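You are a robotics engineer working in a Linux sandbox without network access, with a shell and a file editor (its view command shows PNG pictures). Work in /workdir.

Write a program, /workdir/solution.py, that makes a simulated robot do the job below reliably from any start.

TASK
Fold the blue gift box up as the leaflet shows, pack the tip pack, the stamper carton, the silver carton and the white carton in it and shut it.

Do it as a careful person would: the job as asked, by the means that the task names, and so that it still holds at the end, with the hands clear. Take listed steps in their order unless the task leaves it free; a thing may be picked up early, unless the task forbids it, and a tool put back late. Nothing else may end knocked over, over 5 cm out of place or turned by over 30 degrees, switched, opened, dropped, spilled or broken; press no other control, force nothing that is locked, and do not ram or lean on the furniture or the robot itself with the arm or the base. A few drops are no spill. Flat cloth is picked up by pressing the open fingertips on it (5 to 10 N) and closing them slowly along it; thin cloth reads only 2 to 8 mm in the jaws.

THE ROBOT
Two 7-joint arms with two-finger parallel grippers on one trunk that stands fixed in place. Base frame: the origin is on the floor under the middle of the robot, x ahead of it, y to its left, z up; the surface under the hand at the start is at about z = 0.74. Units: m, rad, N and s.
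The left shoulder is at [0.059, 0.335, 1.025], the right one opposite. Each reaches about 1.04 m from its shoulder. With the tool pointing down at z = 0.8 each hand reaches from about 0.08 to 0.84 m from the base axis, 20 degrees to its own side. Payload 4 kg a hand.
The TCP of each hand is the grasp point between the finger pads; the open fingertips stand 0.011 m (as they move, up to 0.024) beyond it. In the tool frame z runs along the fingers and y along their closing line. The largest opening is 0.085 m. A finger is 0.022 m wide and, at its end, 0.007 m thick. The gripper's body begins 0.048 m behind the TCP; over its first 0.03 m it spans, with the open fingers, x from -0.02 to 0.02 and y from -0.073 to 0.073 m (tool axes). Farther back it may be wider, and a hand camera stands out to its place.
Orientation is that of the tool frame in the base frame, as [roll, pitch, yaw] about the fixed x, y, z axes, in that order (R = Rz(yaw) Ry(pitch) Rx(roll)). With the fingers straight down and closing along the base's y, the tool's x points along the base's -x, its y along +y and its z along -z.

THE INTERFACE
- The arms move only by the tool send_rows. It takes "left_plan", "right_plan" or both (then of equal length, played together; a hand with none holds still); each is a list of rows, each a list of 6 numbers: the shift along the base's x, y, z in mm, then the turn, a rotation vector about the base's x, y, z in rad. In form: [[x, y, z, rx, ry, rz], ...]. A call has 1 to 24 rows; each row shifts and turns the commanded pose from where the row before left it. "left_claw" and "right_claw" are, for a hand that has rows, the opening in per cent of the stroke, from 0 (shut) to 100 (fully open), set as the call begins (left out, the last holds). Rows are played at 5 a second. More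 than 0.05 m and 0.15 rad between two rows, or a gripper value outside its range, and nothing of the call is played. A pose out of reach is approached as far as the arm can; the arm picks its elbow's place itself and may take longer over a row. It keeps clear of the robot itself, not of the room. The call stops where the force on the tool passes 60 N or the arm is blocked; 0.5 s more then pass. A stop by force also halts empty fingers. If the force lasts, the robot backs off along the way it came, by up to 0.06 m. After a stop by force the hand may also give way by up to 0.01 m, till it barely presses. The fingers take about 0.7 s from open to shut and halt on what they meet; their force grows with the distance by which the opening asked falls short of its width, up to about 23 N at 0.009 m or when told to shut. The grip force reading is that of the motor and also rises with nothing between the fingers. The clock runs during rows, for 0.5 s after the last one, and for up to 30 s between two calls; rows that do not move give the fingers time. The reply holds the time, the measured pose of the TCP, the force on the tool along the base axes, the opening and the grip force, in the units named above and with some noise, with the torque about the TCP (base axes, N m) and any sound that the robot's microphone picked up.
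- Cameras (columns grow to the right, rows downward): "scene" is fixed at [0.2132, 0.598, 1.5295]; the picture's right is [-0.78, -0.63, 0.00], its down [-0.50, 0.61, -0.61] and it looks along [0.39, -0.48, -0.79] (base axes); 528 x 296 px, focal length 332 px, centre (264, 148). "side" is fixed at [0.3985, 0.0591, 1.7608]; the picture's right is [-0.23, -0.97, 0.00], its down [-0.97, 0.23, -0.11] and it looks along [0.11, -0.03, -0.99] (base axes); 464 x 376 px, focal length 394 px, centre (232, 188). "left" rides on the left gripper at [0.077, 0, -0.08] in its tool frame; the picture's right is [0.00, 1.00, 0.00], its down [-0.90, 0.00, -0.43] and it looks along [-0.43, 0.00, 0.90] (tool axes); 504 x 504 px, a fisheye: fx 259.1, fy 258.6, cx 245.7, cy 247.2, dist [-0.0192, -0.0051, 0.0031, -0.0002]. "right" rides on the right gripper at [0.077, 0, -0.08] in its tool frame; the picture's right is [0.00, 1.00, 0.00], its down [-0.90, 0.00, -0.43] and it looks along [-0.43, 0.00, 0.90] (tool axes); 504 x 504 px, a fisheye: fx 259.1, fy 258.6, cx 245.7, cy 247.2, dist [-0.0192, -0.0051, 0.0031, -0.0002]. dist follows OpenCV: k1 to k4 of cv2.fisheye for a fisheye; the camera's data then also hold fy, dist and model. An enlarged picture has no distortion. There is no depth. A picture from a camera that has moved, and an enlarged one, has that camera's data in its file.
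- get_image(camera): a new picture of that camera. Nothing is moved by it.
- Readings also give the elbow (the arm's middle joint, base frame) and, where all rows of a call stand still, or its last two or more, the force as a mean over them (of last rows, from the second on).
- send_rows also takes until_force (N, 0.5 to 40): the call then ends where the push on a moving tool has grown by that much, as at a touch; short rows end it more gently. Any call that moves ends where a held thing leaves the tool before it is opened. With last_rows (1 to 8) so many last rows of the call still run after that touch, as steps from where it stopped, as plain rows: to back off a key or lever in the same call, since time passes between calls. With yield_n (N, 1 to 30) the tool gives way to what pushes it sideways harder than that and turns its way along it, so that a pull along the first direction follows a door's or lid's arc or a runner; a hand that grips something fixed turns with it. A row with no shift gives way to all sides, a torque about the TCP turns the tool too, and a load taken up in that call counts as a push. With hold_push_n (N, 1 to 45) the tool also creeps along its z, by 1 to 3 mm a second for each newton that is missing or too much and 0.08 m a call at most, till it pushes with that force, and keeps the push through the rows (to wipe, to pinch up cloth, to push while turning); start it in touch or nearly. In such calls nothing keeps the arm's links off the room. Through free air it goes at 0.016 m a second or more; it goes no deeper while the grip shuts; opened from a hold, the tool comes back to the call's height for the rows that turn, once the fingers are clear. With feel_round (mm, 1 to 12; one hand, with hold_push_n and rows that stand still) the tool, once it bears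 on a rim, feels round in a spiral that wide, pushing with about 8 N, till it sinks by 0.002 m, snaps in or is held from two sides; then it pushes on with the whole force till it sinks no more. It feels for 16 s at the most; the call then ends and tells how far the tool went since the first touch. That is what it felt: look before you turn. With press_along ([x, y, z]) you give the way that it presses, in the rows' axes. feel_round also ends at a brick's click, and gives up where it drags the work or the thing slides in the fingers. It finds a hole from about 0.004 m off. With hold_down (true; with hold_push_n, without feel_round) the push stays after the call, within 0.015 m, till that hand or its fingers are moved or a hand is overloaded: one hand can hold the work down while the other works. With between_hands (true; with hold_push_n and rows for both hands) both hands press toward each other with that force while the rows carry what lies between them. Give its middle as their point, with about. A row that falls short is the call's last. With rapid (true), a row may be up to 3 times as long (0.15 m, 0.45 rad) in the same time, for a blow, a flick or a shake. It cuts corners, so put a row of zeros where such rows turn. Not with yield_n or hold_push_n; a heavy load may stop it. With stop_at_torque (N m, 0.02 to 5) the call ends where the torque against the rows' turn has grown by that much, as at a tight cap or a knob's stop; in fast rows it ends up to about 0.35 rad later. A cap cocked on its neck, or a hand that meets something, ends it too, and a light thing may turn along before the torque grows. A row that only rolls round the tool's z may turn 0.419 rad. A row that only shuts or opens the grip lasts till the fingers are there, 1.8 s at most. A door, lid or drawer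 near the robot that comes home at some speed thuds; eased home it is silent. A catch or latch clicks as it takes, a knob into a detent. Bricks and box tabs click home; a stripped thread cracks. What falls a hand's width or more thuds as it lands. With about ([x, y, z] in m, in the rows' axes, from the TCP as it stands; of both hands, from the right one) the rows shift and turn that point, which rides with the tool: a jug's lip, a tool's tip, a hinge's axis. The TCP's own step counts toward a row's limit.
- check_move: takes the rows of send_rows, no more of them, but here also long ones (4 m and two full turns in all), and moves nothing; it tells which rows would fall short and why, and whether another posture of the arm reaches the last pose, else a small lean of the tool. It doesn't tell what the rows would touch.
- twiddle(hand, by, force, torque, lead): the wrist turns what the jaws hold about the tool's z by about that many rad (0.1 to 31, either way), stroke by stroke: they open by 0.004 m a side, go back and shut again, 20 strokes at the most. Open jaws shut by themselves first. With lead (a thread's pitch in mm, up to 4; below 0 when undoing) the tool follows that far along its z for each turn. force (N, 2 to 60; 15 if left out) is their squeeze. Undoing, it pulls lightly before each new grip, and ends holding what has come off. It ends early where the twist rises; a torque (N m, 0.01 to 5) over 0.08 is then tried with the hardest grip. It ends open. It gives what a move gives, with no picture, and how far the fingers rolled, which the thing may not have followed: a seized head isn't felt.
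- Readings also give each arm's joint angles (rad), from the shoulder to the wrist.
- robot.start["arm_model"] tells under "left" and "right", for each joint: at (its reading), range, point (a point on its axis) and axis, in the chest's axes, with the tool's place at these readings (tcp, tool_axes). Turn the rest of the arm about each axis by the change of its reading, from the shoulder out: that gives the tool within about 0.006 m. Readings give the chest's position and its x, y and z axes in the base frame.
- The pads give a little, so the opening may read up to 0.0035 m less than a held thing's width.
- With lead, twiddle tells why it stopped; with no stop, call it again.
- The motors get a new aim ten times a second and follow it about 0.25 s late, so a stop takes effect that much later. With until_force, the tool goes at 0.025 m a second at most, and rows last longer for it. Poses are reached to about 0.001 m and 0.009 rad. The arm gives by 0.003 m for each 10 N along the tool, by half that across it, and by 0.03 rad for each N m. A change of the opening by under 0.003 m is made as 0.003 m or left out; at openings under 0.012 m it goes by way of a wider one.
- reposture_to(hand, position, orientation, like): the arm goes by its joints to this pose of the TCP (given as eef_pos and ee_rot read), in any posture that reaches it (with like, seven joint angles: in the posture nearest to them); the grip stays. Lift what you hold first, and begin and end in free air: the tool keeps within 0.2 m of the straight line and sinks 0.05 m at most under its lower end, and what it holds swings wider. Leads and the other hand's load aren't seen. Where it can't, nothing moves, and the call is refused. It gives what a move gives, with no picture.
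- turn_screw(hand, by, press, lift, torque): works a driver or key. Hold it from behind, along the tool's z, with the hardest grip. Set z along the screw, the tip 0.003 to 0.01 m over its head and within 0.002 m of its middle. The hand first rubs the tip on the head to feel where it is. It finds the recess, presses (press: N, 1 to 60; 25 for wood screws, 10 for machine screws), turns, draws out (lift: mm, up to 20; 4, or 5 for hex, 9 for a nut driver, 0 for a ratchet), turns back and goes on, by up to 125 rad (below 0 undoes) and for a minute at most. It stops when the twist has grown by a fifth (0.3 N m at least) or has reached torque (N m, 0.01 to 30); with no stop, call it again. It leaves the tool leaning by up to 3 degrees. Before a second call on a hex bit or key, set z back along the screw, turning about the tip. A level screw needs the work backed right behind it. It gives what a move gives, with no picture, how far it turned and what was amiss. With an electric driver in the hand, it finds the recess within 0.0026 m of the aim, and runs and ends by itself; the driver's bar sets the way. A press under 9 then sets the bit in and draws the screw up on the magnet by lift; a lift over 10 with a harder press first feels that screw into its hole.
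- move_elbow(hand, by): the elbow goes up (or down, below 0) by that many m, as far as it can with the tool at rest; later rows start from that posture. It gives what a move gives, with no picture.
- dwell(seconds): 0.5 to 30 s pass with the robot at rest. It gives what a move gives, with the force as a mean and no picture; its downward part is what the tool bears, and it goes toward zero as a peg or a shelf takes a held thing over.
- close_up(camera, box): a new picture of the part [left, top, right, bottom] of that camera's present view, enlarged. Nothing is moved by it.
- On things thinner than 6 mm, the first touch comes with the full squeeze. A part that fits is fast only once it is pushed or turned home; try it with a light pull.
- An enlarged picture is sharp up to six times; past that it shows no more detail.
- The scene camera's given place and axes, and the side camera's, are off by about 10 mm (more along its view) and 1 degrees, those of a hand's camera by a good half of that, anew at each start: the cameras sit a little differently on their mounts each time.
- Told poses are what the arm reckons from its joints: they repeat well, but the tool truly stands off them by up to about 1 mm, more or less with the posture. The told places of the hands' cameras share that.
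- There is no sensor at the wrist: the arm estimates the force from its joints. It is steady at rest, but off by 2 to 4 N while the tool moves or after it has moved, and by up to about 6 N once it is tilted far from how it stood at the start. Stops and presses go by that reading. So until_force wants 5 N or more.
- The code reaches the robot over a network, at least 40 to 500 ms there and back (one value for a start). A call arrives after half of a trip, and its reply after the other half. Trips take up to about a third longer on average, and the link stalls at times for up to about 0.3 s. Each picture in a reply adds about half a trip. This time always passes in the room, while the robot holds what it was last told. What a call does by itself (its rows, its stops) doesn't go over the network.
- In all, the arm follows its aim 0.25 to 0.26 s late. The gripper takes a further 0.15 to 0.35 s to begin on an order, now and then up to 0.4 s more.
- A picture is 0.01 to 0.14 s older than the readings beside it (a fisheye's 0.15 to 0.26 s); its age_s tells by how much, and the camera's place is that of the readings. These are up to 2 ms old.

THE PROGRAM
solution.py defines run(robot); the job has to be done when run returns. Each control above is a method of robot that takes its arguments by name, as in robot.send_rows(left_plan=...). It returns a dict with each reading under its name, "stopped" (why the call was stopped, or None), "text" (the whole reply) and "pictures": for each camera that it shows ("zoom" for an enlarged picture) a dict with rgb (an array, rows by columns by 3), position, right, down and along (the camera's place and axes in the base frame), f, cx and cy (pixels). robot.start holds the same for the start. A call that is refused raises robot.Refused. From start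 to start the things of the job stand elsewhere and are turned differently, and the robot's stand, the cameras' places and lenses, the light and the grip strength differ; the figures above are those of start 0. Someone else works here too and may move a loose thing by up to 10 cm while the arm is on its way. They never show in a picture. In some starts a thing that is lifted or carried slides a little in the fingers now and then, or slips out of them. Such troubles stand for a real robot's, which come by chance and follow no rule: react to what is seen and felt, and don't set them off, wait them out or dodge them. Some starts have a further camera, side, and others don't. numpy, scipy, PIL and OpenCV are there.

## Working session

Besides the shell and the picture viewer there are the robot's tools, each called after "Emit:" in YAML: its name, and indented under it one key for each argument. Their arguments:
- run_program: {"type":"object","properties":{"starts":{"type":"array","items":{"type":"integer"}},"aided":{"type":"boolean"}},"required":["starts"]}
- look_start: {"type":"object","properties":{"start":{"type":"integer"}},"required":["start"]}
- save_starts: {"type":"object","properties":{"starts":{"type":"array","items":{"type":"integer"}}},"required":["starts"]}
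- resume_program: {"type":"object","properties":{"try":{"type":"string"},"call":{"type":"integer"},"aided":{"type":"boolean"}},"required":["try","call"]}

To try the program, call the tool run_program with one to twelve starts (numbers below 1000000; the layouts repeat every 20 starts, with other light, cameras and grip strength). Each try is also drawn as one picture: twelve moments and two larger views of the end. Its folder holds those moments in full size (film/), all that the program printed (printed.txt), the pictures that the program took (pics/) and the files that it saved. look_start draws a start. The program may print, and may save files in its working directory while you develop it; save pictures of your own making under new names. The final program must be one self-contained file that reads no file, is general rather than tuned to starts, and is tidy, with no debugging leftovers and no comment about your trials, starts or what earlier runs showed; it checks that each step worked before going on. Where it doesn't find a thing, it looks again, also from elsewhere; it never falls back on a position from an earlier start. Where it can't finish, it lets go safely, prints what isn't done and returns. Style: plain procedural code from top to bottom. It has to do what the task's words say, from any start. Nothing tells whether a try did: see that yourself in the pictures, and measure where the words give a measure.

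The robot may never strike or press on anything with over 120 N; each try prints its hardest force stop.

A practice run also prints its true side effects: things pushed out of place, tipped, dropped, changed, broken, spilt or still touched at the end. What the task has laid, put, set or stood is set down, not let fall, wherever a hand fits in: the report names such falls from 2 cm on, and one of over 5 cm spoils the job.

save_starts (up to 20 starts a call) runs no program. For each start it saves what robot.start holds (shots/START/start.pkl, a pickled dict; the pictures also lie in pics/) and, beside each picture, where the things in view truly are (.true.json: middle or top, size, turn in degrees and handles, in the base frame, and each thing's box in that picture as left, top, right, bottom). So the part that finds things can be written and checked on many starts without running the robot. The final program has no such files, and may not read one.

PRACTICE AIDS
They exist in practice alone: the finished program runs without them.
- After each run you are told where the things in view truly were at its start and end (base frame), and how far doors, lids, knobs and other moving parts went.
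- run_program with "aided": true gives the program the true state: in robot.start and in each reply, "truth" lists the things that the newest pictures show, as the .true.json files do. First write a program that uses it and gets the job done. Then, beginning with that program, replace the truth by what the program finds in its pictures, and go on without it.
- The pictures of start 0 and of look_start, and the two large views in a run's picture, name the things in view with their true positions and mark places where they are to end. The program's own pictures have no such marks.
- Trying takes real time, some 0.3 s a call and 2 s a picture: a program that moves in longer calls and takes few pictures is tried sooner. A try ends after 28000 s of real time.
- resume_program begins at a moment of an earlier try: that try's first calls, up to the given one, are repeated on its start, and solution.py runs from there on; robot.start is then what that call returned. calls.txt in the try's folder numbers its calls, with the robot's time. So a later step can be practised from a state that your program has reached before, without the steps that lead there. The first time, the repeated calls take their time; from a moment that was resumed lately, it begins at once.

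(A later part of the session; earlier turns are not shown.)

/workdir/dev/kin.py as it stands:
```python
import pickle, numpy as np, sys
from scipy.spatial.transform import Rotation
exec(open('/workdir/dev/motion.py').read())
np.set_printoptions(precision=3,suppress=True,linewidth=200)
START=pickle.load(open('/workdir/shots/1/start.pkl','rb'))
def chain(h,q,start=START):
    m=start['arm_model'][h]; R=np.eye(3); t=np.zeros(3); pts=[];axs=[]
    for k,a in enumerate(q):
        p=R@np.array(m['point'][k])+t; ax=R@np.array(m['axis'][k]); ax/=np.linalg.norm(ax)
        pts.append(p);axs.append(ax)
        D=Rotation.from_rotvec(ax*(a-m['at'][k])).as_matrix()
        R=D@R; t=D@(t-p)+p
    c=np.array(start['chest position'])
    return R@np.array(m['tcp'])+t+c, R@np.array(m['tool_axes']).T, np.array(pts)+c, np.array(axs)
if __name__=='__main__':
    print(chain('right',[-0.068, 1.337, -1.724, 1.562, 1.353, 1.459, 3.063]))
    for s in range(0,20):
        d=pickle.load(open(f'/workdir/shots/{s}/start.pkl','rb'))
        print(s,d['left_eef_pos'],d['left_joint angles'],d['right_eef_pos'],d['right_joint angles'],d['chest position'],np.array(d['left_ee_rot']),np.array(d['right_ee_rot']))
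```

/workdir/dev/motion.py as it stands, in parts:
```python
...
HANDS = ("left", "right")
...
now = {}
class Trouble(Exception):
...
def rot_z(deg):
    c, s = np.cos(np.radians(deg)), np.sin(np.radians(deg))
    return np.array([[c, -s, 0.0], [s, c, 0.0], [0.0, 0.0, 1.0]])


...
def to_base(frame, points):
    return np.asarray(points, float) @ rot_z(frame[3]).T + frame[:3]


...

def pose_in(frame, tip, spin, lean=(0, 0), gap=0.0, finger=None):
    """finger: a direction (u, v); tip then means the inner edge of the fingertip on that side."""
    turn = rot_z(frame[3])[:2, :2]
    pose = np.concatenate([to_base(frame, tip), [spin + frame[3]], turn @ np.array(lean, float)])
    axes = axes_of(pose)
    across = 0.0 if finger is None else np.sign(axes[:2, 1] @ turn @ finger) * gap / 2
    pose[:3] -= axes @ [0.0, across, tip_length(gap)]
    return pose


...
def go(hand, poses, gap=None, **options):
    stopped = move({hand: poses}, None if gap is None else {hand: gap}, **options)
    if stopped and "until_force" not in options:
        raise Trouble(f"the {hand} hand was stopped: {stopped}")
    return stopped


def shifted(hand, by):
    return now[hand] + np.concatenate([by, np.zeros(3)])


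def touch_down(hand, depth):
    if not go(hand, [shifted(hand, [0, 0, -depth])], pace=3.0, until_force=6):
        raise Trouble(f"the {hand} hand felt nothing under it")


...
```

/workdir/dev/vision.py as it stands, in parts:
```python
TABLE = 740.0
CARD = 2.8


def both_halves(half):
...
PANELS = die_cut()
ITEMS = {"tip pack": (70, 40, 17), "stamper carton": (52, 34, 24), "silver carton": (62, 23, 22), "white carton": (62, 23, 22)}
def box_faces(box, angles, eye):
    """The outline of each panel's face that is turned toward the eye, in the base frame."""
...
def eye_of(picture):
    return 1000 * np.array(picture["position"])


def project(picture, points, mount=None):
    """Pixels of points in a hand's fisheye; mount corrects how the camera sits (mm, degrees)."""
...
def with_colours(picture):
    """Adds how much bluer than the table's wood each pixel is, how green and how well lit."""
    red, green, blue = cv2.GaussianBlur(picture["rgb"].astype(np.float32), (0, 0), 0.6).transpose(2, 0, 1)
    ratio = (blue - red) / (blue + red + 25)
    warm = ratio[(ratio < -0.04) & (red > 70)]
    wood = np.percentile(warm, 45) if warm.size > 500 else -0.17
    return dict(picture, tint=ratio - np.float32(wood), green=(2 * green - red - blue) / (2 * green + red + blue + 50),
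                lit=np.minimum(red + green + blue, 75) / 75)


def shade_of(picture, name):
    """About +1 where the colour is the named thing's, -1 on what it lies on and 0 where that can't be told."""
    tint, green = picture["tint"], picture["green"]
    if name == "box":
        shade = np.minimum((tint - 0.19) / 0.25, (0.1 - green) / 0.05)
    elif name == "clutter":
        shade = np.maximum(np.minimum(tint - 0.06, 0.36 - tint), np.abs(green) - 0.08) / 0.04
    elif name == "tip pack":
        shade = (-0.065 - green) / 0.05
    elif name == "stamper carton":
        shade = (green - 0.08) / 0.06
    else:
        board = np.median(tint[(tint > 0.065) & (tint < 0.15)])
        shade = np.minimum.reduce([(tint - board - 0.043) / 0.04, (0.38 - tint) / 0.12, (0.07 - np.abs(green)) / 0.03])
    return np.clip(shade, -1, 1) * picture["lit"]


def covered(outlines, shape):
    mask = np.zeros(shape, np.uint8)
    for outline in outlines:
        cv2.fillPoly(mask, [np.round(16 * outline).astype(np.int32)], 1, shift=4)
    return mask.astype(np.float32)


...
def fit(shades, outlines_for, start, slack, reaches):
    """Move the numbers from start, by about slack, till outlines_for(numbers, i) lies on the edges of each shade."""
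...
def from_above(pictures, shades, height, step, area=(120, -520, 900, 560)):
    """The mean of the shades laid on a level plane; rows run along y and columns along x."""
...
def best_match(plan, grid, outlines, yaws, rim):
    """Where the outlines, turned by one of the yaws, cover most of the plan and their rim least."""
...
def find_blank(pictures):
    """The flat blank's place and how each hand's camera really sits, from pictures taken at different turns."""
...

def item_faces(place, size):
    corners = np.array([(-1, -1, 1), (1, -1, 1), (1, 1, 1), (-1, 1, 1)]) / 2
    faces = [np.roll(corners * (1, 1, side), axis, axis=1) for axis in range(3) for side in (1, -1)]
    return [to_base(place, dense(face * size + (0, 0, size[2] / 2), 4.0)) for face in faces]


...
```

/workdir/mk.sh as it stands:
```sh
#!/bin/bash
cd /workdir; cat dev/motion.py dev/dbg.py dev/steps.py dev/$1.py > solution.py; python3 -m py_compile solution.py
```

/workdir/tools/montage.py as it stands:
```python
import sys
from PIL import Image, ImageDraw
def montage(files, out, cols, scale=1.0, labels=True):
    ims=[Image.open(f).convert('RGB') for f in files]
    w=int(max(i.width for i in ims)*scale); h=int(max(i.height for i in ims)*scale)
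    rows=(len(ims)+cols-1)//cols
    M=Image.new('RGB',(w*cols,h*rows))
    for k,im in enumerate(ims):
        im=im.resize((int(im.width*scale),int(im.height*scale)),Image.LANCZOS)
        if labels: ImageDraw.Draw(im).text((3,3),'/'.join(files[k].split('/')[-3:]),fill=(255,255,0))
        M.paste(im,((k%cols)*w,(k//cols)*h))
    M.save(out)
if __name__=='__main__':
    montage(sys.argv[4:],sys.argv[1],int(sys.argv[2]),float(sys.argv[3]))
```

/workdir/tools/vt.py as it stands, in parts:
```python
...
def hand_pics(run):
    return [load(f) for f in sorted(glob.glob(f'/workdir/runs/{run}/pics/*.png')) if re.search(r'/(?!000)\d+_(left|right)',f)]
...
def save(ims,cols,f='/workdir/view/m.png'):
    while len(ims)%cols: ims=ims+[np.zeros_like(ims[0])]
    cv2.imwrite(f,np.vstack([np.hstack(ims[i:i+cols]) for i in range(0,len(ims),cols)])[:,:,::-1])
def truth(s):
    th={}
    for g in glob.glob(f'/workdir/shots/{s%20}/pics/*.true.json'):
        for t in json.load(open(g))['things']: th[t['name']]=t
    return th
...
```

```bash
cd /workdir; for e in 6 7 8 10 11 12 16 17 18 19; do echo "#### e$e"; cat dev/e$e.py; done
```

```text
#### e6


def run(robot):
    dbg_init(robot)
    box = true_box()
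    move({'left': [pose_in(box, [-60, 120, 200], 90)], 'right': [pose_in(box, [0, -120, 200], -90, (0, -30))]})
    zoom('side', box, [0, 0, 0], 130)
    raise_side(box, -1)
    go('left', [pose_in(box, [0, 80, 120], 90)])
    let_up('right', 40)
    box = true_box()
    raise_side(box, 1)
    go('left', [pose_in(box, [60, 100, 100], 0, (0, 12))])
    zoom('scene', box, [0, 40, 20], 130)
    box = true_box()
    for su in (1, -1):
        fold_ear('left', box, su, 1)
    let_up('right')
    move({'right': [pose_in(box, [0, -150, 120], 0, (0, -12))], 'left': [pose_in(box, [0, 25, 100], 90, (0, 20))]})
    hold_down('left', box, (0, 25), 90, (0, 20), 30)
    zoom('scene', box, [0, -40, 20], 130)
    box = true_box()
    for su in (1, -1):
        fold_ear('right', box, su, -1, 140)
    zoom('scene', box, [0, -40, 20], 130)
    wait(0.5)
#### e7


def run(robot):
    dbg_init(robot)
    zoom('scene', np.array([501, 171, 740, -7.0]), [0, -70, 20], 130)
    box = true_box()
    at = lift_edge("right", box, (0, -121.3), (0, -1), 45.2, 0, (0, -1), 65)

    def held(wall, panel, reach=22):
        top = np.array([-66.6, 1.4]) + 54.7 * unit(180 - wall)
        v, z = top + reach * unit(180 - panel)
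        return pose_in(box, [0, v, z], 0, (0, panel - 90), 0)
    go('right', [at(24 * np.cos(a) + 1.5 * np.sin(a), 1.5 + 30 * np.sin(a)) for a in np.radians([60, 70, 80])], pace=6.0)
    st('80', box, 'right')
    go('right', [held(0, 80, 18)], 0, pace=10.0, rest=4)
    st('pinch', box, 'right')
    for a0, a1 in ((0, 30), (30, 60), (60, 92)):
        go('right', [held(a, 80 + a * 0.2, 18) for a in np.linspace(a0, a1, 5)], pace=6.0)
        st(f'carry{a1}', box, 'right')
    wait(4)
    st('dwell', box, 'right')
    zoom('scene', box, [0, -70, 40], 100)
#### e8


def run(robot):
    dbg_init(robot)
    zoom('scene', np.array([501, 171, 740, -7.0]), [0, -70, 20], 130)
    box = true_box()
    OUT, IN = (0, -1), (0, 1)
    P = lambda v, z, lean, gap, finger: pose_in(box, [0, v, z], 0, (0, lean), gap, finger)
    crease = np.array([-64.0, 55.0])
    arc = lambda a: P(*(crease + 25 * unit(180 - a) + 1.5 * unit(270 - a)), np.interp(a, [100, 180], [5, -10]), 24, OUT)
    go('right', [arc(100)], 24, pace=4.0, rest=2)
    st('open', box, 'right')
    for a0, a1 in ((100, 140), (140, 180)):
        go('right', [arc(a) for a in np.linspace(a0, a1, 5)], pace=5.0)
        st(f'over{a1}', box, 'right')
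    go('right', [P(-39, 56.5, -10, 0, OUT)], 0, pace=4.0, rest=2)
    st('shut', box, 'right')
    go('right', [P(-37, 56.5, 6, 0, OUT)], 0, pace=4.0)
    go('right', [P(-36, 56.5, 6, 36, IN)], 36, pace=5.0, rest=2)
    st('reopen', box, 'right')
    zoom('scene', box, [0, -60, 40], 80)
    for z in (45, 35, 25):
        go('right', [P(-33.5, z, 0 if z < 45 else 3, 36, IN)], pace=4.0)
        st(f'down{z}', box, 'right')
    zoom('scene', box, [0, -60, 40], 80)
    for gap in (26, 18, 12, 0):
        go('right', [P(-68, 25, 0, max(gap, 9), OUT)], gap, pace=3.0, rest=3)
        st(f'gap{gap}', box, 'right')
    zoom('scene', box, [0, -60, 40], 80)
#### e10


def run(robot):
    dbg_init(robot)
    zoom('scene', np.array([501, 171, 740, -7.0]), [0, -70, 20], 130)
    box = true_box()
    R = lambda u, z, lean: pose_in(box, [u, -63.3, z], 0, (lean, 0), 9)
    go('right', [now['right']], 15, rest=2)
    go('right', [R(0, 20, 0), R(45, 20, 10)], pace=8.0, turn_pace=4.0, rest=1)
    go('right', [now['right']], 0, rest=4)
    st('shut', box, 'right')
    let_up('left', 80)
    L = lambda z: pose_in(box, [-48, -62, z], 90, (-15, 10), 0)
    go('left', [pose_in(box, [-48, 0, 90], 90, (-15, 20), 0), L(72)], 0, pace=20.0)
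    st('over', box, 'left', 'right')
    for z in (50, 45, 40, 35):
        go('left', [L(z)], pace=3.0, rest=2)
        st(f'z{z}', box, 'left', 'right')
    go('right', [R(45, 10, 10)], pace=3.0, rest=2)
    st(f'rdown', box, 'left', 'right')
    zoom('scene', box, [0, -60, 40], 80)
    go('left', [L(80)], pace=6.0, rest=2)
    st('up', box, 'right')
    go('right', [R(45, 20, 10)], 60, rest=4)
    wait(2)
    st('rest', box, 'right')
#### e11


def run(robot):
    dbg_init(robot)
    zoom('scene', np.array([501, 171, 740, -7.0]), [0, -70, 20], 130)
    box = true_box()
    print({k: v for k, v in things()['wall top'].items()})
    go('left', [pose_in(box, [0, 80, 120], 90, (0, 10))])
    P = lambda v, z, gap: pose_in(box, [0, v, z], 0, (0, 0), gap)
    go('right', [pose_in(box, [45, -63, 80], 0, (0, 0), 60)], pace=15.0)
    st('up', box, 'right')
    go('right', [P(-61.5, 72, 0)], 0, rest=3)
    for z in (48, 42, 36, 30, 25):
        go('right', [P(-61.5, z, 0)], pace=3.0, rest=2)
        st(f'z{z}', box, 'right')
    wait(4)
    st('dwell', box, 'right')
    go('right', [P(-62, 80, 0)], pace=6.0, rest=2)
    st('up', box, 'right')
    zoom('scene', box, [0, -60, 40], 80)
    wait(2)
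    st('rest', box, 'right')
#### e12


def run(robot):
    dbg_init(robot)
    HIDE.extend('LS RS lfe rfe FW WT IW lbe rbe'.split())
    zoom('side', np.array([501, 171, 740, -7.0]), [0, 120, 20], 170)
    box = true_box()
    move({'left': [pose_in(box, [0, 280, 120], 0)], 'right': [pose_in(box, [0, 20, 120], -90, (0, -20))]})
    hold_down('right', box, (0, 20), -90, (0, -20), 40)
    st('hold', box, 'right')
    tip_up('left', box, (0, 237.8), (0, 1), 0, 39)

    def held(a, flap, reach=17):
        return pose_in(box, [0, *([66.6, 1.4] + 171.2 * unit(a) + reach * unit(a + flap))], 0, (0, 90 - a - flap), 0)
    take_panel('left', box, (0, 237.8), (0, 1), 0, 28, 18)
    way = [held(a, 82 - a * 0.7) for a in range(0, 91, 10)]
    go('left', way, pace=15.0)
    wait(3)
    st('carry', box, 'left', 'right')
    go('left', way[::-1], pace=15.0)
    st('flat', box, 'left', 'right')
    let_up('right', 90); st('let', box, 'right')
    hold_down('right', box, (0, 142), -90, (0, -30), 40)
    st('hold', box, 'right')
    go('left', [beside(box, (0, 237.8), (0, 1), 0, 8, 24)], 32, pace=4.0, rest=1)
    fold_over('left', box, (0, 237.8), (0, 1), 0, 28, 112, 2)
    go('left', [pose_in(box, [-60, 220, 100], 90)])
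    for su in (-1, 1):
        tip_up('left', box, (77 * su, 192), (su, 0), 90, 39)
        fold_over('left', box, (77 * su, 192), (su, 0), 90, 28, 160)
    go('left', [pose_in(box, [0, 300, 150], 90, (0, 40))], 0)
    let_up('right', 5)
    go('right', [pose_in(box, [0, 130, 40], -90, (0, -30), 40), pose_in(box, [0, 60, 120], -90, (0, -30), 40)], pace=10.0)
    zoom('scene', box, [0, 150, 20], 150)
    wait(0.5)
    st('end', box)
#### e16


def run(robot):
    dbg_init(robot)
    HIDE.extend('LS RS lfe rfe FW WT IW lbe rbe'.split())
    zoom('side', np.array([501, 171, 740, -7.0]), [0, 120, 20], 170)
    box = true_box()
    move({'left': [pose_in(box, [0, 280, 120], 0)], 'right': [pose_in(box, [0, 100, 120], -90, (0, -30))]})
    hold_down('right', box, (0, 142), -90, (0, -30), 40)
    st('hold', box, 'right')
    at = lambda reach, height, gap=32.0: beside(box, (0, 237.8), (0, 1), 0, reach, height, gap)
    go('left', [at(28, 90), at(28, 22)], 32)
    go('left', [at(4, 20)], pace=6.0)
    go('left', [at(4, 18, 3.0)], 0, pace=4.0, rest=2)
    st('pinch', box, 'left')
    let_up('right', 60)
    hold_down('right', box, (0, 10), -90, (0, -20), 40)

    def held(a, flap, reach=17, gap=0):
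        return pose_in(box, [0, *([66.6, 1.4] + 171.2 * unit(a) + reach * unit(a + flap))], 0, (0, 90 - a - flap), gap)
    way = [held(a, np.interp(a, [0, 40, 80], [82, 45, 40])) for a in range(0, 81, 10)]
    go('left', way, pace=15.0)
    wait(3)
    st('carry', box, 'left', 'right')
    go('left', [held(a, np.interp(a, [40, 80], [58, 40])) for a in range(70, 39, -10)], pace=15.0)
    st('back', box, 'left', 'right')
    go('left', [now['left']], 40, rest=3)
    st('open', box, 'left', 'right')
    go('left', [held(40, 58, 70, 40)])
    let_up('right', 100)
    st('free', box)
    move({'left': [pose_in(box, [0, 300, 220], 90, (0, 40))], 'right': [pose_in(box, [0, -72, 100], -90, (0, -25))]}, {'left': 0, 'right': 0})
    zoom('scene', box, [0, 100, 60], 170)
    wait(0.5)
    st('end', box)
#### e17


def run(robot):
    dbg_init(robot)
    HIDE.extend('LS RS lfe rfe FW WT IW lbe rbe'.split())
    zoom('side', np.array([501, 171, 740, -7.0]), [0, 30, 70], 160)
    box = true_box()
    hinge = np.array([66.6, 49.3])

    def behind(a, reach, lean, off=0.0):
        return pose_in(box, [0, *([66.6, 1.4] + reach * unit(a) + (12.5 + off) * unit(a - 90))], 90, (0, lean))

    def on_lid(a, reach=50, lean=15, into=0.0):
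        return pose_in(box, [0, *(hinge + reach * unit(90 + a) + (1.4 - into + 11 * abs(np.cos(np.radians(a + lean)))) * unit(a))], 90, (0, lean))

    def tuck(v, z):
        return pose_in(box, [0, v - 10, z - 4.6], -90, (0, -25))
    go('right', [tuck(-62.5, 65)])
    touch_down('right', 20)
    bear('right', 16)
    st('hold', box, 'right')
    go('left', [pose_in(box, [0, 300, 60], 90, (0, 40)), behind(20, 160, 40)], pace=20.0)
    go('left', [behind(a, np.interp(a, [50, 90], [160, 100]), np.interp(a, [40, 90], [40, 15])) for a in np.linspace(27, 90, 8)], pace=12.0)
    zoom('scene', box, [0, 30, 70], 160)
    st('up', box, 'left', 'right')
    for lo, hi in ((5, 30), (30, 45), (45, 55), (55, 65)):
        go('left', [on_lid(a) for a in np.linspace(lo, hi, 6)], pace=6.0)
        st(f'L{hi}', box, 'left', 'right')
    zoom('scene', box, [0, 0, 60], 110)
    wait(3)
    st('wait', box, 'left', 'right')
    let_up('right', 3)
    st('let', box, 'left', 'right')
    go('right', [tuck(-84, 58), tuck(-84, 80)], pace=6.0)
    st('free', box, 'left')
    zoom('scene', box, [0, -20, 60], 110)
    wait(0.5)
#### e18


def run(robot):
    dbg_init(robot)
    HIDE.extend('LS RS lfe rfe FW WT IW lbe rbe'.split())
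    zoom('scene', np.array([501, 171, 740, -7.0]), [0, 0, 60], 110)
    box = true_box()
    hinge = np.array([66.6, 49.3])

    def on_lid(a, reach=47, lean=15, into=0.0):
        return pose_in(box, [0, *(hinge + reach * unit(90 + a) + (1.4 - into + 11 * abs(np.cos(np.radians(a + lean)))) * unit(a))], 90, (0, lean))

    def tuck(v, z):
        return pose_in(box, [0, v - 11, z + 1], -90, (0, -5))
    go('right', [tuck(-92, 80), tuck(-92, 72)], pace=8.0)
    go('left', [on_lid(67)], pace=4.0)
    st('ready', box, 'left', 'right')
    for v, z in ((-74, 68), (-63, 63), (-53, 58)):
        go('right', [tuck(v, z)], pace=4.0)
        st(f'tuck{v}', box, 'left', 'right')
    move({'left': [on_lid(73), on_lid(80)], 'right': [tuck(-55, 54)]}, pace=2.0)
    st('L80', box, 'left', 'right')
    zoom('scene', box, [0, -20, 60], 110)
    go('right', [tuck(-80, 60), tuck(-100, 100)], pace=10.0)
    st('off', box, 'left')
    go('left', [on_lid(90)], pace=2.0)
    st('L90', box, 'left')
    go('left', [on_lid(90, into=8)], pace=2.0)
    wait(4)
    st('press', box, 'left')
    go('left', [on_lid(90, into=-60)], pace=4.0)
    st('up', box, 'left')
    wait(10)
    zoom('scene', box, [0, 0, 40], 110)
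    st('rest', box)
    wait(0.5)
#### e19


def run(robot):
    dbg_init(robot)
    print(now['left'], now['right'])
    move({'left': [[450, 150, 1020, -180, 0, 0]], 'right': [[450, -280, 1040, 180, 0, 0]]}, {'left': 85, 'right': 85})
    for spin, z in ((-180, 1020), (-90, 960), (0, 1020), (90, 960)):
        go('left', [[450, 150, z, spin, 0, 0]], rest=2, turn_pace=8.0)
        look('left')
    jt('left')
    move({'left': [[450, 400, 1000, 90, 0, 0]], 'right': [[470, 0, 1000, 180, 0, 0]]})
    for spin, z in ((180, 1000), (90, 950), (0, 1000), (-90, 950)):
        go('right', [[470, 0, z, spin, 0, 0]], rest=2)
        look('right')
    jt('right')
    go('right', [[540, -200, 1000, 0, 0, 0]], rest=2)
    look('right')
    t = things()['silver carton']
    go('right', [[t['centre'][0] * 1000, t['centre'][1] * 1000, 860, (t['yaw'] + 90) % 180 - 90, 0, 0]], rest=2)
    look('right')
    print(now['reply']['time_s'])
```

```bash
cd /workdir; cat tools/vt.py tools/t3.py; ls runs; ls runs/048_start2 runs/048_start2/pics; cat runs/048_start2/printed.txt | head -40
```

```text
import sys,glob,json,time,re
src=open('/workdir/dev/motion.py').read()+open('/workdir/dev/vision.py').read()
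exec(src)
np.set_printoptions(precision=1, suppress=True, linewidth=200)
def load(f):
    d=json.load(open(f.replace('.png','.json')))
    d['rgb']=cv2.imread(f)[:,:,::-1].copy(); d['hand']='left' if 'left' in f.split('/')[-1] else 'right'; d['file']=f
    return with_colours(d)
def hand_pics(run):
    return [load(f) for f in sorted(glob.glob(f'/workdir/runs/{run}/pics/*.png')) if re.search(r'/(?!000)\d+_(left|right)',f)]
def draw(pic,outlines,k=2,col=(255,0,0)):
    im=cv2.resize(pic['rgb'],None,fx=k,fy=k,interpolation=cv2.INTER_CUBIC)
    for o in outlines: cv2.polylines(im,[np.round(16*((o+0.5)*k-0.5)).astype(np.int32)],True,col,1,cv2.LINE_AA,4)
    return im
def save(ims,cols,f='/workdir/view/m.png'):
    while len(ims)%cols: ims=ims+[np.zeros_like(ims[0])]
    cv2.imwrite(f,np.vstack([np.hstack(ims[i:i+cols]) for i in range(0,len(ims),cols)])[:,:,::-1])
def truth(s):
    th={}
    for g in glob.glob(f'/workdir/shots/{s%20}/pics/*.true.json'):
        for t in json.load(open(g))['things']: th[t['name']]=t
    return th
now['mounts']={h:np.zeros(6) for h in HANDS}
exec(open('/workdir/tools/vt.py').read())
ims=[]
import builtins
for s in (2,3,6,8,11,13,14,16):
    A=hand_pics(f'048_start{s}'); now['mounts']={h:np.zeros(6) for h in HANDS}
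    score,counts,box,now['mounts']=find_blank(A[:8]); th=truth(s)
    plan,grid=from_above(A[:8],[shade_of(p,'clutter') for p in A[:8]],TABLE+8,5.0)
    ims.append(cv2.resize(np.repeat((128+127*plan).astype(np.uint8).T[::-1,::-1,None],3,2),None,fx=2,fy=2))
    t0=time.time(); log=[]
    print=lambda *a: log.append(' '.join(map(str,a)))
    out=[]
    for n in list(ITEMS)[:3]:
        for p in rough_items(A[8:9],n,(200,-480,860,100),3 if n.startswith('sil') else 2):
            r=fit_item(A[8:10],n,p)
            if r is None: out.append(f'{n[:3]} none'); continue
            t=min((th[k] for k in ITEMS),key=lambda t:np.linalg.norm(1000*np.array(t['centre'][:2])-r[0][:2]))
            out.append(f"{t['name'][:3]} {r[0]-[*(1000*np.array(t['centre'][:2])),748,(t['yaw']-r[0][3]+90)%180-90+r[0][3]]} {'' if r[1]==ITEMS[n] else r[1]}")
    print=builtins.print
    print(s,f'{time.time()-t0:.1f}s',' '.join(out)); print('     ',[l.split()[3] for l in log if 'rough' in l],[l[l.rindex('['):] for l in log if 'size' in l][:12])
save(ims,4)
002_start6
003_start6
004_start3
005_start3
006_start3
007_start3
008_start3
009_start3
010_start3
011_start3
012_start3
013_start3
014_start3
015_start1
016_start1
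017_start1
018_start1
019_start1
020_start1
021_start1
022_start1
023_start1
024_start1
025_start1
026_start1
027_start1
028_start1
029_start1
030_start1
031_start1
032_start1
033_start1
034_start1
035_start1
036_start1
037_start1
038_start1
039_start1
040_start1
041_start1
042_start1
043_start1
044_start1
045_start1
046_start1
047_start1
048_start11
048_start13
048_start14
048_start16
048_start2
048_start3
048_start6
048_start8
runs/048_start2:
calls.txt
film
film.png
pics
printed.txt
solution.py

runs/048_start2/pics:
000_left.json
000_left.png
000_right.json
000_right.png
000_scene.json
000_scene.png
000_side.json
000_side.png
003_left.json
003_left.png
006_left.json
006_left.png
008_left.json
008_left.png
011_left.json
011_left.png
014_right.json
014_right.png
017_right.json
017_right.png
019_right.json
019_right.png
022_right.json
022_right.png
024_right.json
024_right.png
027_right.json
027_right.png
[ 441.9  127.1 1069.7 -180.    -0.     0.2] [ 504.6 -298.5 1058.3  180.    -0.1   -0. ]
    left 0.61 0.37 0.25 1.70 -0.11 1.08 -1.89 [ 189.   246.9 1417. ]
    right 0.79 0.59 0.20 1.36 -0.12 1.21 -2.15 [ 230.  -165.9 1372.9]
35.3
```

View /workdir/start0/pics/000_scene.png

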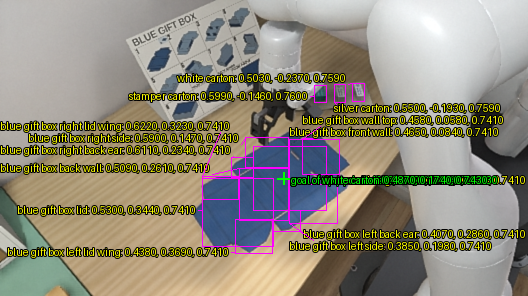

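View /workdir/view/leaf.png

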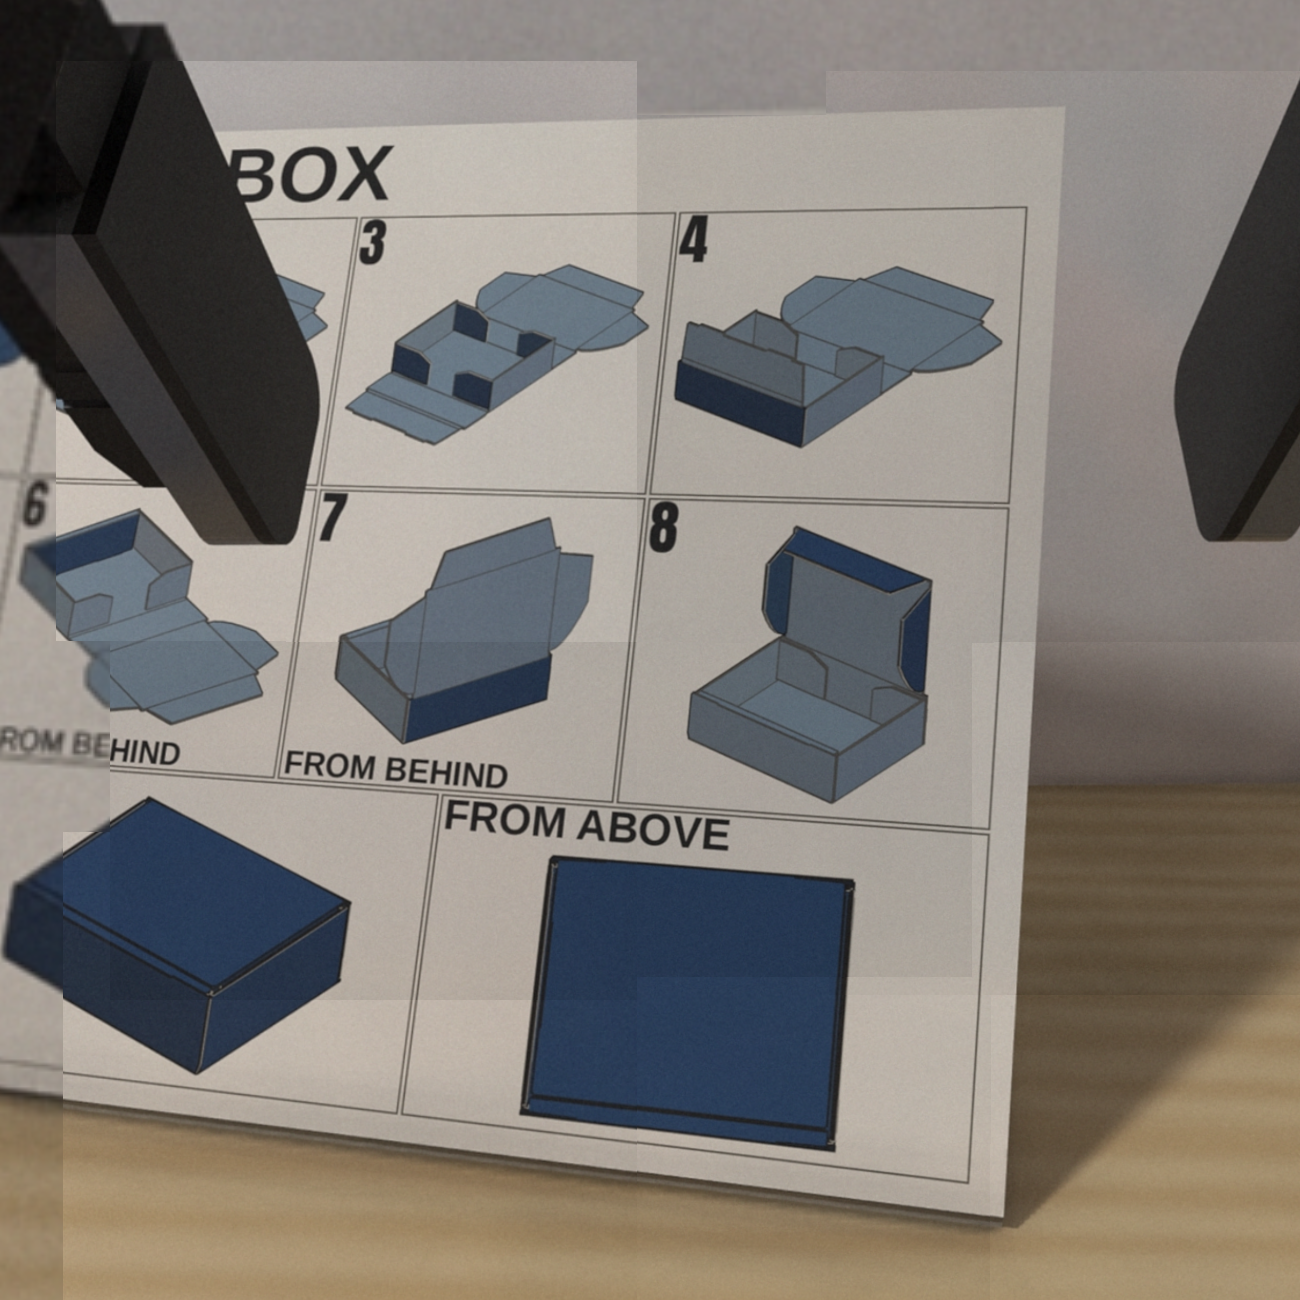

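```bash
cd /workdir; cat > /tmp/a.py <<'E'
exec(open('/workdir/tools/vt.py').read())
for s in range(20):
    th=truth(s); b=th['blue gift box']
    print(s, np.round(1000*np.array(b['centre'][:2])), round(b['yaw']), ' | ', ' '.join(f"{n[:3]}{np.round(1000*np.array(th[n]['centre'][:2])).astype(int)}{th[n]['yaw']:.0f}" for n in ITEMS if n in th))
print([ (k, {a:b for a,b in v.items() if a!='box'}) for k,v in truth(0).items() if 'blue gift box ' not in k])
E
python3 /tmp/a.py; python3 tools/montage.py view/m.png 5 0.7 shots/{0,1,2,3,4,5,6,7,8,9,10,11,12,13,14,15,16,17,18,19}/pics/*scene.png
```

```text
0 [487. 173.] -14  |  tip[653 -96]130 sta[ 599 -146]133 sil[ 550 -193]131 whi[ 503 -237]132
1 [504. 174.] -7  |  tip[ 504 -108]167 sta[ 491 -180]170 sil[ 480 -247]168 whi[ 469 -310]169
2 [393.  83.] -71  |  tip[ 651 -121]85 sta[ 578 -118]88 sil[ 510 -115]86 whi[ 447 -112]87
3 [437. 119.] -67  |  tip[ 661 -232]62 sta[ 595 -202]65 sil[ 533 -173]63 whi[ 475 -146]64
4 [440. 143.] -33  |  tip[ 384 -128]-152 sta[ 422 -190]-149 sil[ 457 -248]-151 whi[ 490 -303]-150
5 [457.   0.] -39  |  tip[ 306 -205]-146 sta[ 349 -263]-143 sil[ 390 -318]-145 whi[ 428 -369]-144
6 [469. 144.] -29  |  tip[ 450 -114]-100 sta[ 522 -123]-97 sil[ 589 -132]-99 whi[ 653 -140]-98
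7 [569. 174.] -76  |  tip[588 -99]-150 sta[ 628 -161]-147 sil[ 665 -217]-149 whi[ 700 -271]-148
8 [369. 127.] -73  |  tip[ 580 -152]90 sta[ 507 -155]93 sil[ 439 -158]91 whi[ 375 -161]92
9 [423. 100.] -7  |  tip[ 722 -133]98 sta[ 650 -146]101 sil[ 583 -159]99 whi[ 521 -171]100
10 [562. 174.] 28  |  tip[603 -80]-154 sta[ 638 -144]-151 sil[ 670 -203]-153 whi[ 701 -259]-152
11 [465. 176.] -132  |  tip[ 352 -180]-76 sta[ 422 -159]-73 sil[ 487 -140]-75 whi[ 548 -121]-74
12 [468.  68.] -98  |  tip[ 527 -117]163 sta[ 510 -188]166 sil[ 494 -254]164 whi[ 479 -316]165
13 [541. 170.] -101  |  tip[ 774 -218]53 sta[ 713 -177]56 sil[ 657 -139]54 whi[ 604 -104]55
14 [389. 149.] -55  |  tip[ 438 -114]-118 sta[ 504 -144]-115 sil[ 565 -173]-117 whi[ 623 -200]-116
15 [486. 174.] 7  |  tip[ 363 -163]-85 sta[ 435 -153]-82 sil[ 503 -143]-84 whi[ 566 -135]-83
16 [390. 163.] -117  |  tip[407 -86]-112 sta[ 477 -109]-109 sil[ 541 -131]-111 whi[ 602 -151]-110
17 [548. 192.] -64  |  tip[ 437 -150]-76 sta[ 507 -129]-73 sil[ 572 -109]-75 whi[633 -90]-74
18 [402. 173.] -109  |  tip[ 420 -171]-98 sta[ 493 -178]-95 sil[ 561 -184]-97 whi[ 625 -189]-96
19 [472.  79.] -64  |  tip[ 577 -367]4 sta[ 567 -295]8 sil[ 558 -227]5 whi[ 550 -164]7
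[('blue gift box', {'name': 'blue gift box', 'centre': [0.487, 0.173, 0.741], 'size': [0.163, 0.133, 0.003], 'yaw': -14.0, 'tilt': 0, 'foot_top_z': [0.74, 0.743]}), ('tip pack', {'name': 'tip pack', 'centre': [0.653, -0.096, 0.756], 'size': [0.07, 0.04, 0.017], 'yaw': 130.0, 'tilt': 0, 'foot_top_z': [0.748, 0.765]}), ('stamper carton', {'name': 'stamper carton', 'centre': [0.599, -0.146, 0.76], 'size': [0.052, 0.034, 0.024], 'yaw': 133.0, 'tilt': 0, 'foot_top_z': [0.748, 0.772]}), ('silver carton', {'name': 'silver carton', 'centre': [0.55, -0.193, 0.759], 'size': [0.062, 0.023, 0.022], 'yaw': 131.0, 'tilt': 0, 'foot_top_z': [0.748, 0.77]}), ('white carton', {'name': 'white carton', 'centre': [0.503, -0.237, 0.759], 'size': [0.062, 0.023, 0.022], 'yaw': 132.0, 'tilt': 0, 'foot_top_z': [0.748, 0.77]})]
```

View /workdir/view/m.png

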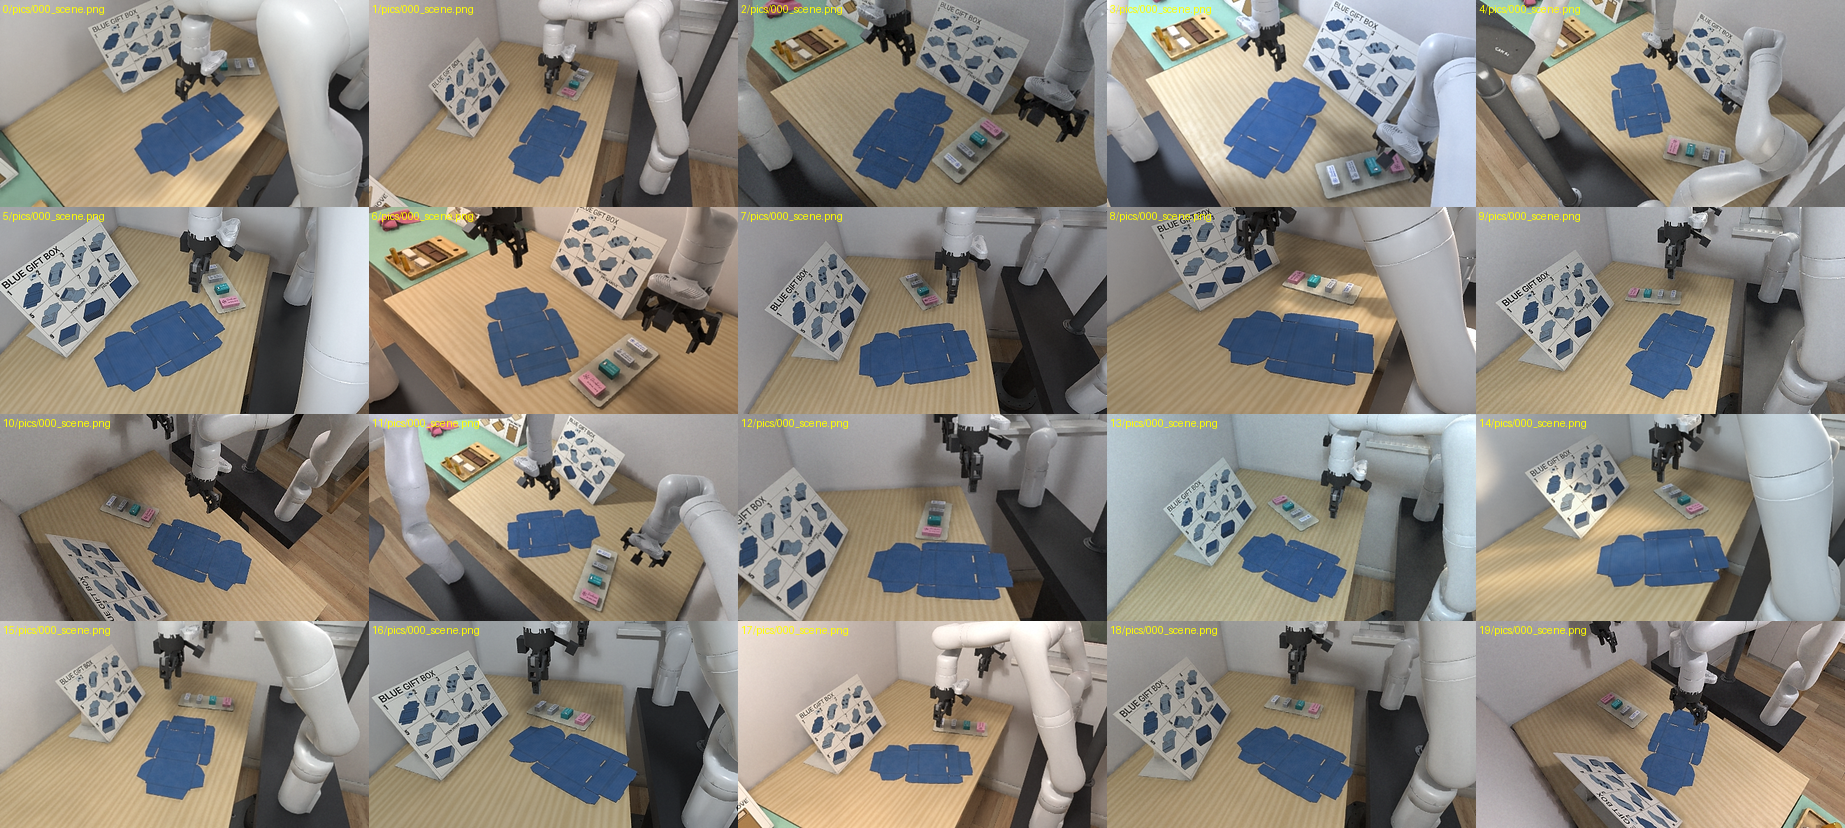

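```bash
cd /workdir
mkdir -p old; mv dev/e*.py dev/lib0.py dev/steps.py dev/kin.py mk.sh old/
python3 - <<'E'
import re
s=open('dev/motion.py').read()
s=s.replace('''def pose_in(frame, tip, spin, lean=(0, 0), gap=0.0, finger=None):
    """finger: a direction (u, v); tip then means the inner edge of the fingertip on that side."""
''','''def pose_at(tip, spin, lean=(0, 0), gap=0.0, finger=None, frame=None):
    """finger: a direction (u, v); tip then means the inner edge of the fingertip on that side."""
    frame = now["box"] if frame is None else np.array(frame, float)
''')
s=s.replace('''def touch_down(hand, depth):
    if not go(hand, [shifted(hand, [0, 0, -depth])], pace=3.0, until_force=6):
        raise Trouble(f"the {hand} hand felt nothing under it")
''','''def touch_down(hand, depth, newtons=6):
    """How far the hand went down, of so far at most, till it touched."""
    before = now[hand][2]
    go(hand, [shifted(hand, [0, 0, -depth])], pace=3.0 if depth < 30 else 5.0, until_force=newtons)
    return before - now[hand][2]
''')
open('dev/motion.py','w').write(s)

s=open('dev/vision.py').read()
s=s[:s.index('def item_faces')]
s+='''def find_box(pictures):
    """Bring the box's place and the angles of its bent creases up to date; false if the pictures don't show it."""
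    shades, bent = [shade_of(picture, "box") for picture in pictures], list(now["creases"])

    def outlines(numbers, i):
        faces = box_faces(np.insert(numbers[:3], 2, TABLE), dict(zip(bent, numbers[3:])), eye_of(pictures[i]))
        return [project(pictures[i], face) for face in faces]

    def fit_from(box):
        start = np.append(box[[0, 1, 3]], [now["creases"][name] for name in bent])
        return fit(shades, outlines, start, np.array([15, 15, 4] + [4.0] * len(bent)), (12, 7, 4, 2))
    footprint = [face[:, :2] for face in box_faces(np.zeros(4), now["creases"], np.array([0, 0, 1e3]))]
    _, rough = best_match(*from_above(pictures, shades, TABLE, 5.0), footprint, now["box"][3] + np.arange(-60, 61, 5), 25)
    starts = [now["box"]] + [rough] * int(np.abs(rough - now["box"]).max() > 12)
    numbers, counts = max(map(fit_from, starts), key=lambda found: sum(found[1]))
    now["counts"] = counts  # dbg
    if sum(counts) < 50:
        return False
    now["box"] = np.insert(numbers[:3], 2, TABLE)
    now["creases"] = dict(zip(bent, numbers[3:]))
    return True


def plan_slide(pictures):
    """Places by which the blank turns to the working yaw while it keeps off the things around it."""
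    plan, grid = from_above(pictures, [shade_of(picture, "clutter") for picture in pictures], TABLE + 4, 5.0)
    outlines = [panel[3] for panel in PANELS.values()]
    own = covered([(to_base(now["box"], np.insert(outline, 2, 0, axis=1)) - grid[0, 0])[:, :2] / 5 for outline in outlines], plan.shape)
    things = cv2.morphologyEx((plan > 0.3) * (1 - cv2.dilate(own, np.ones((5, 5)))), cv2.MORPH_OPEN, np.ones((3, 3)))
    nearness = np.exp(-cv2.distanceTransform((things < 0.5).astype(np.uint8), cv2.DIST_L2, 5) / 2.5)
    astray = ((grid[..., :2] - WORK[:2]) ** 2 @ [1 / 30 ** 2, 1 / 60 ** 2]).astype(np.float32)
    yaws = np.concatenate([[now["box"][3]] * 4, np.linspace(now["box"][3], WORK[3], 24), [WORK[3]] * 8])
    costs = [1e6 * np.linalg.norm(grid - now["box"][:3], axis=-1).astype(np.float32)]
    costs[0] -= costs[0].min()
    for yaw in yaws:
        shape = covered([outline @ rot_z(yaw)[:2, :2].T / 5 + 60 for outline in outlines], (121, 121))
        costs.append(cv2.erode(costs[-1], np.ones((5, 5))) + cv2.filter2D(nearness, -1, shape, borderType=cv2.BORDER_CONSTANT) + 0.3 * astray)
    cells = [np.unravel_index((costs[-1] + 8 * astray).argmin(), plan.shape)]
    for cost in costs[-2::-1]:
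        row, column = np.subtract(cells[-1], 2)
        cells.append(np.add((row, column), np.unravel_index(cost[row:row + 5, column:column + 5].argmin(), (5, 5))))
    places = np.array([[*grid[tuple(cell)][:2], TABLE, yaw] for cell, yaw in zip(cells[-2::-1], yaws)])
    now["things"] = things  # dbg
    return np.vstack([(places[:-2] + places[1:-1] + places[2:]) / 3, places[-1]])
'''
s=s.replace('CARD = 2.8\n','CARD = 2.8\nWORK = np.array([465.0, 170.0, TABLE, -10.0])\n')
s=s.replace('''lit=np.minimum(red + green + blue, 75) / 75)''','''light=(red + green + blue) / np.median((red + green + blue)[ratio < wood + 0.02]), lit=np.minimum(red + green + blue, 75) / 75)''')
s=s.replace('''        shade = np.maximum(np.minimum(tint - 0.06, 0.36 - tint), np.abs(green) - 0.08) / 0.04
''','''        shade = np.minimum(np.maximum(np.minimum(tint - 0.06, 0.36 - tint), np.abs(green) - 0.08) / 0.04, (picture["light"] - 0.5) / 0.1)
''')
open('dev/vision.py','w').write(s)
E
cat > tools/t4.py <<'E'
exec(open('/workdir/tools/vt.py').read())
ims=[]
for s in (2,3,6,8,11,13,14,16):
    A=hand_pics(f'048_start{s}'); now['mounts']={h:np.zeros(6) for h in HANDS}
    score,counts,now['box'],now['mounts']=find_blank(A[:8])
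    t0=time.time(); P=plan_slide(A[:8]); 
    plan,grid=from_above(A[:8],[shade_of(p,'clutter') for p in A[:8]],TABLE+4,5.0)
    im=np.repeat((60+40*plan+150*now['things']).clip(0,255).astype(np.uint8)[...,None],3,2); k=3
    im=cv2.resize(im,None,fx=k,fy=k,interpolation=cv2.INTER_NEAREST)
    for i,p in enumerate(list(P[::3])+[P[-1]]):
        m=covered([((to_base(p,np.insert(o[3],2,0,axis=1))-grid[0,0])[:,:2]/5+0.5)*k for o in PANELS.values()],im.shape[:2])
        c,_=cv2.findContours(m.astype(np.uint8),cv2.RETR_EXTERNAL,cv2.CHAIN_APPROX_SIMPLE)
        cv2.drawContours(im,c,-1,(255-20*i,20*i,0),1)
    print(s,now['box'],P[-1],'minx',P[:,0].min(),round(time.time()-t0,2))
    ims.append(np.ascontiguousarray(im.transpose(1,0,2)[::-1,::-1]))
save(ims,3)
E
python3 tools/t4.py
```

```text
2 [393.   82.6 740.  -71.5] [465. 180. 740. -10.] minx 381.6666666666667 0.59
3 [436.5 118.8 740.  -67.3] [465. 170. 740. -10.] minx 415.0 0.61
6 [468.6 144.2 740.  -29.4] [465. 180. 740. -10.] minx 465.0 0.46
8 [368.9 127.7 740.  -73.4] [465. 170. 740. -10.] minx 390.0 0.57
11 [ 463.4  175.9  740.  -131.3] [465. 175. 740. -10.] minx 435.0 0.61
13 [ 540.8  170.2  740.  -100.9] [465. 170. 740. -10.] minx 465.0 0.51
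14 [389.  149.6 740.  -55.2] [465. 180. 740. -10.] minx 410.0 0.53
16 [ 390.5  163.3  740.  -117. ] [465. 190. 740. -10.] minx 410.0 0.63
```

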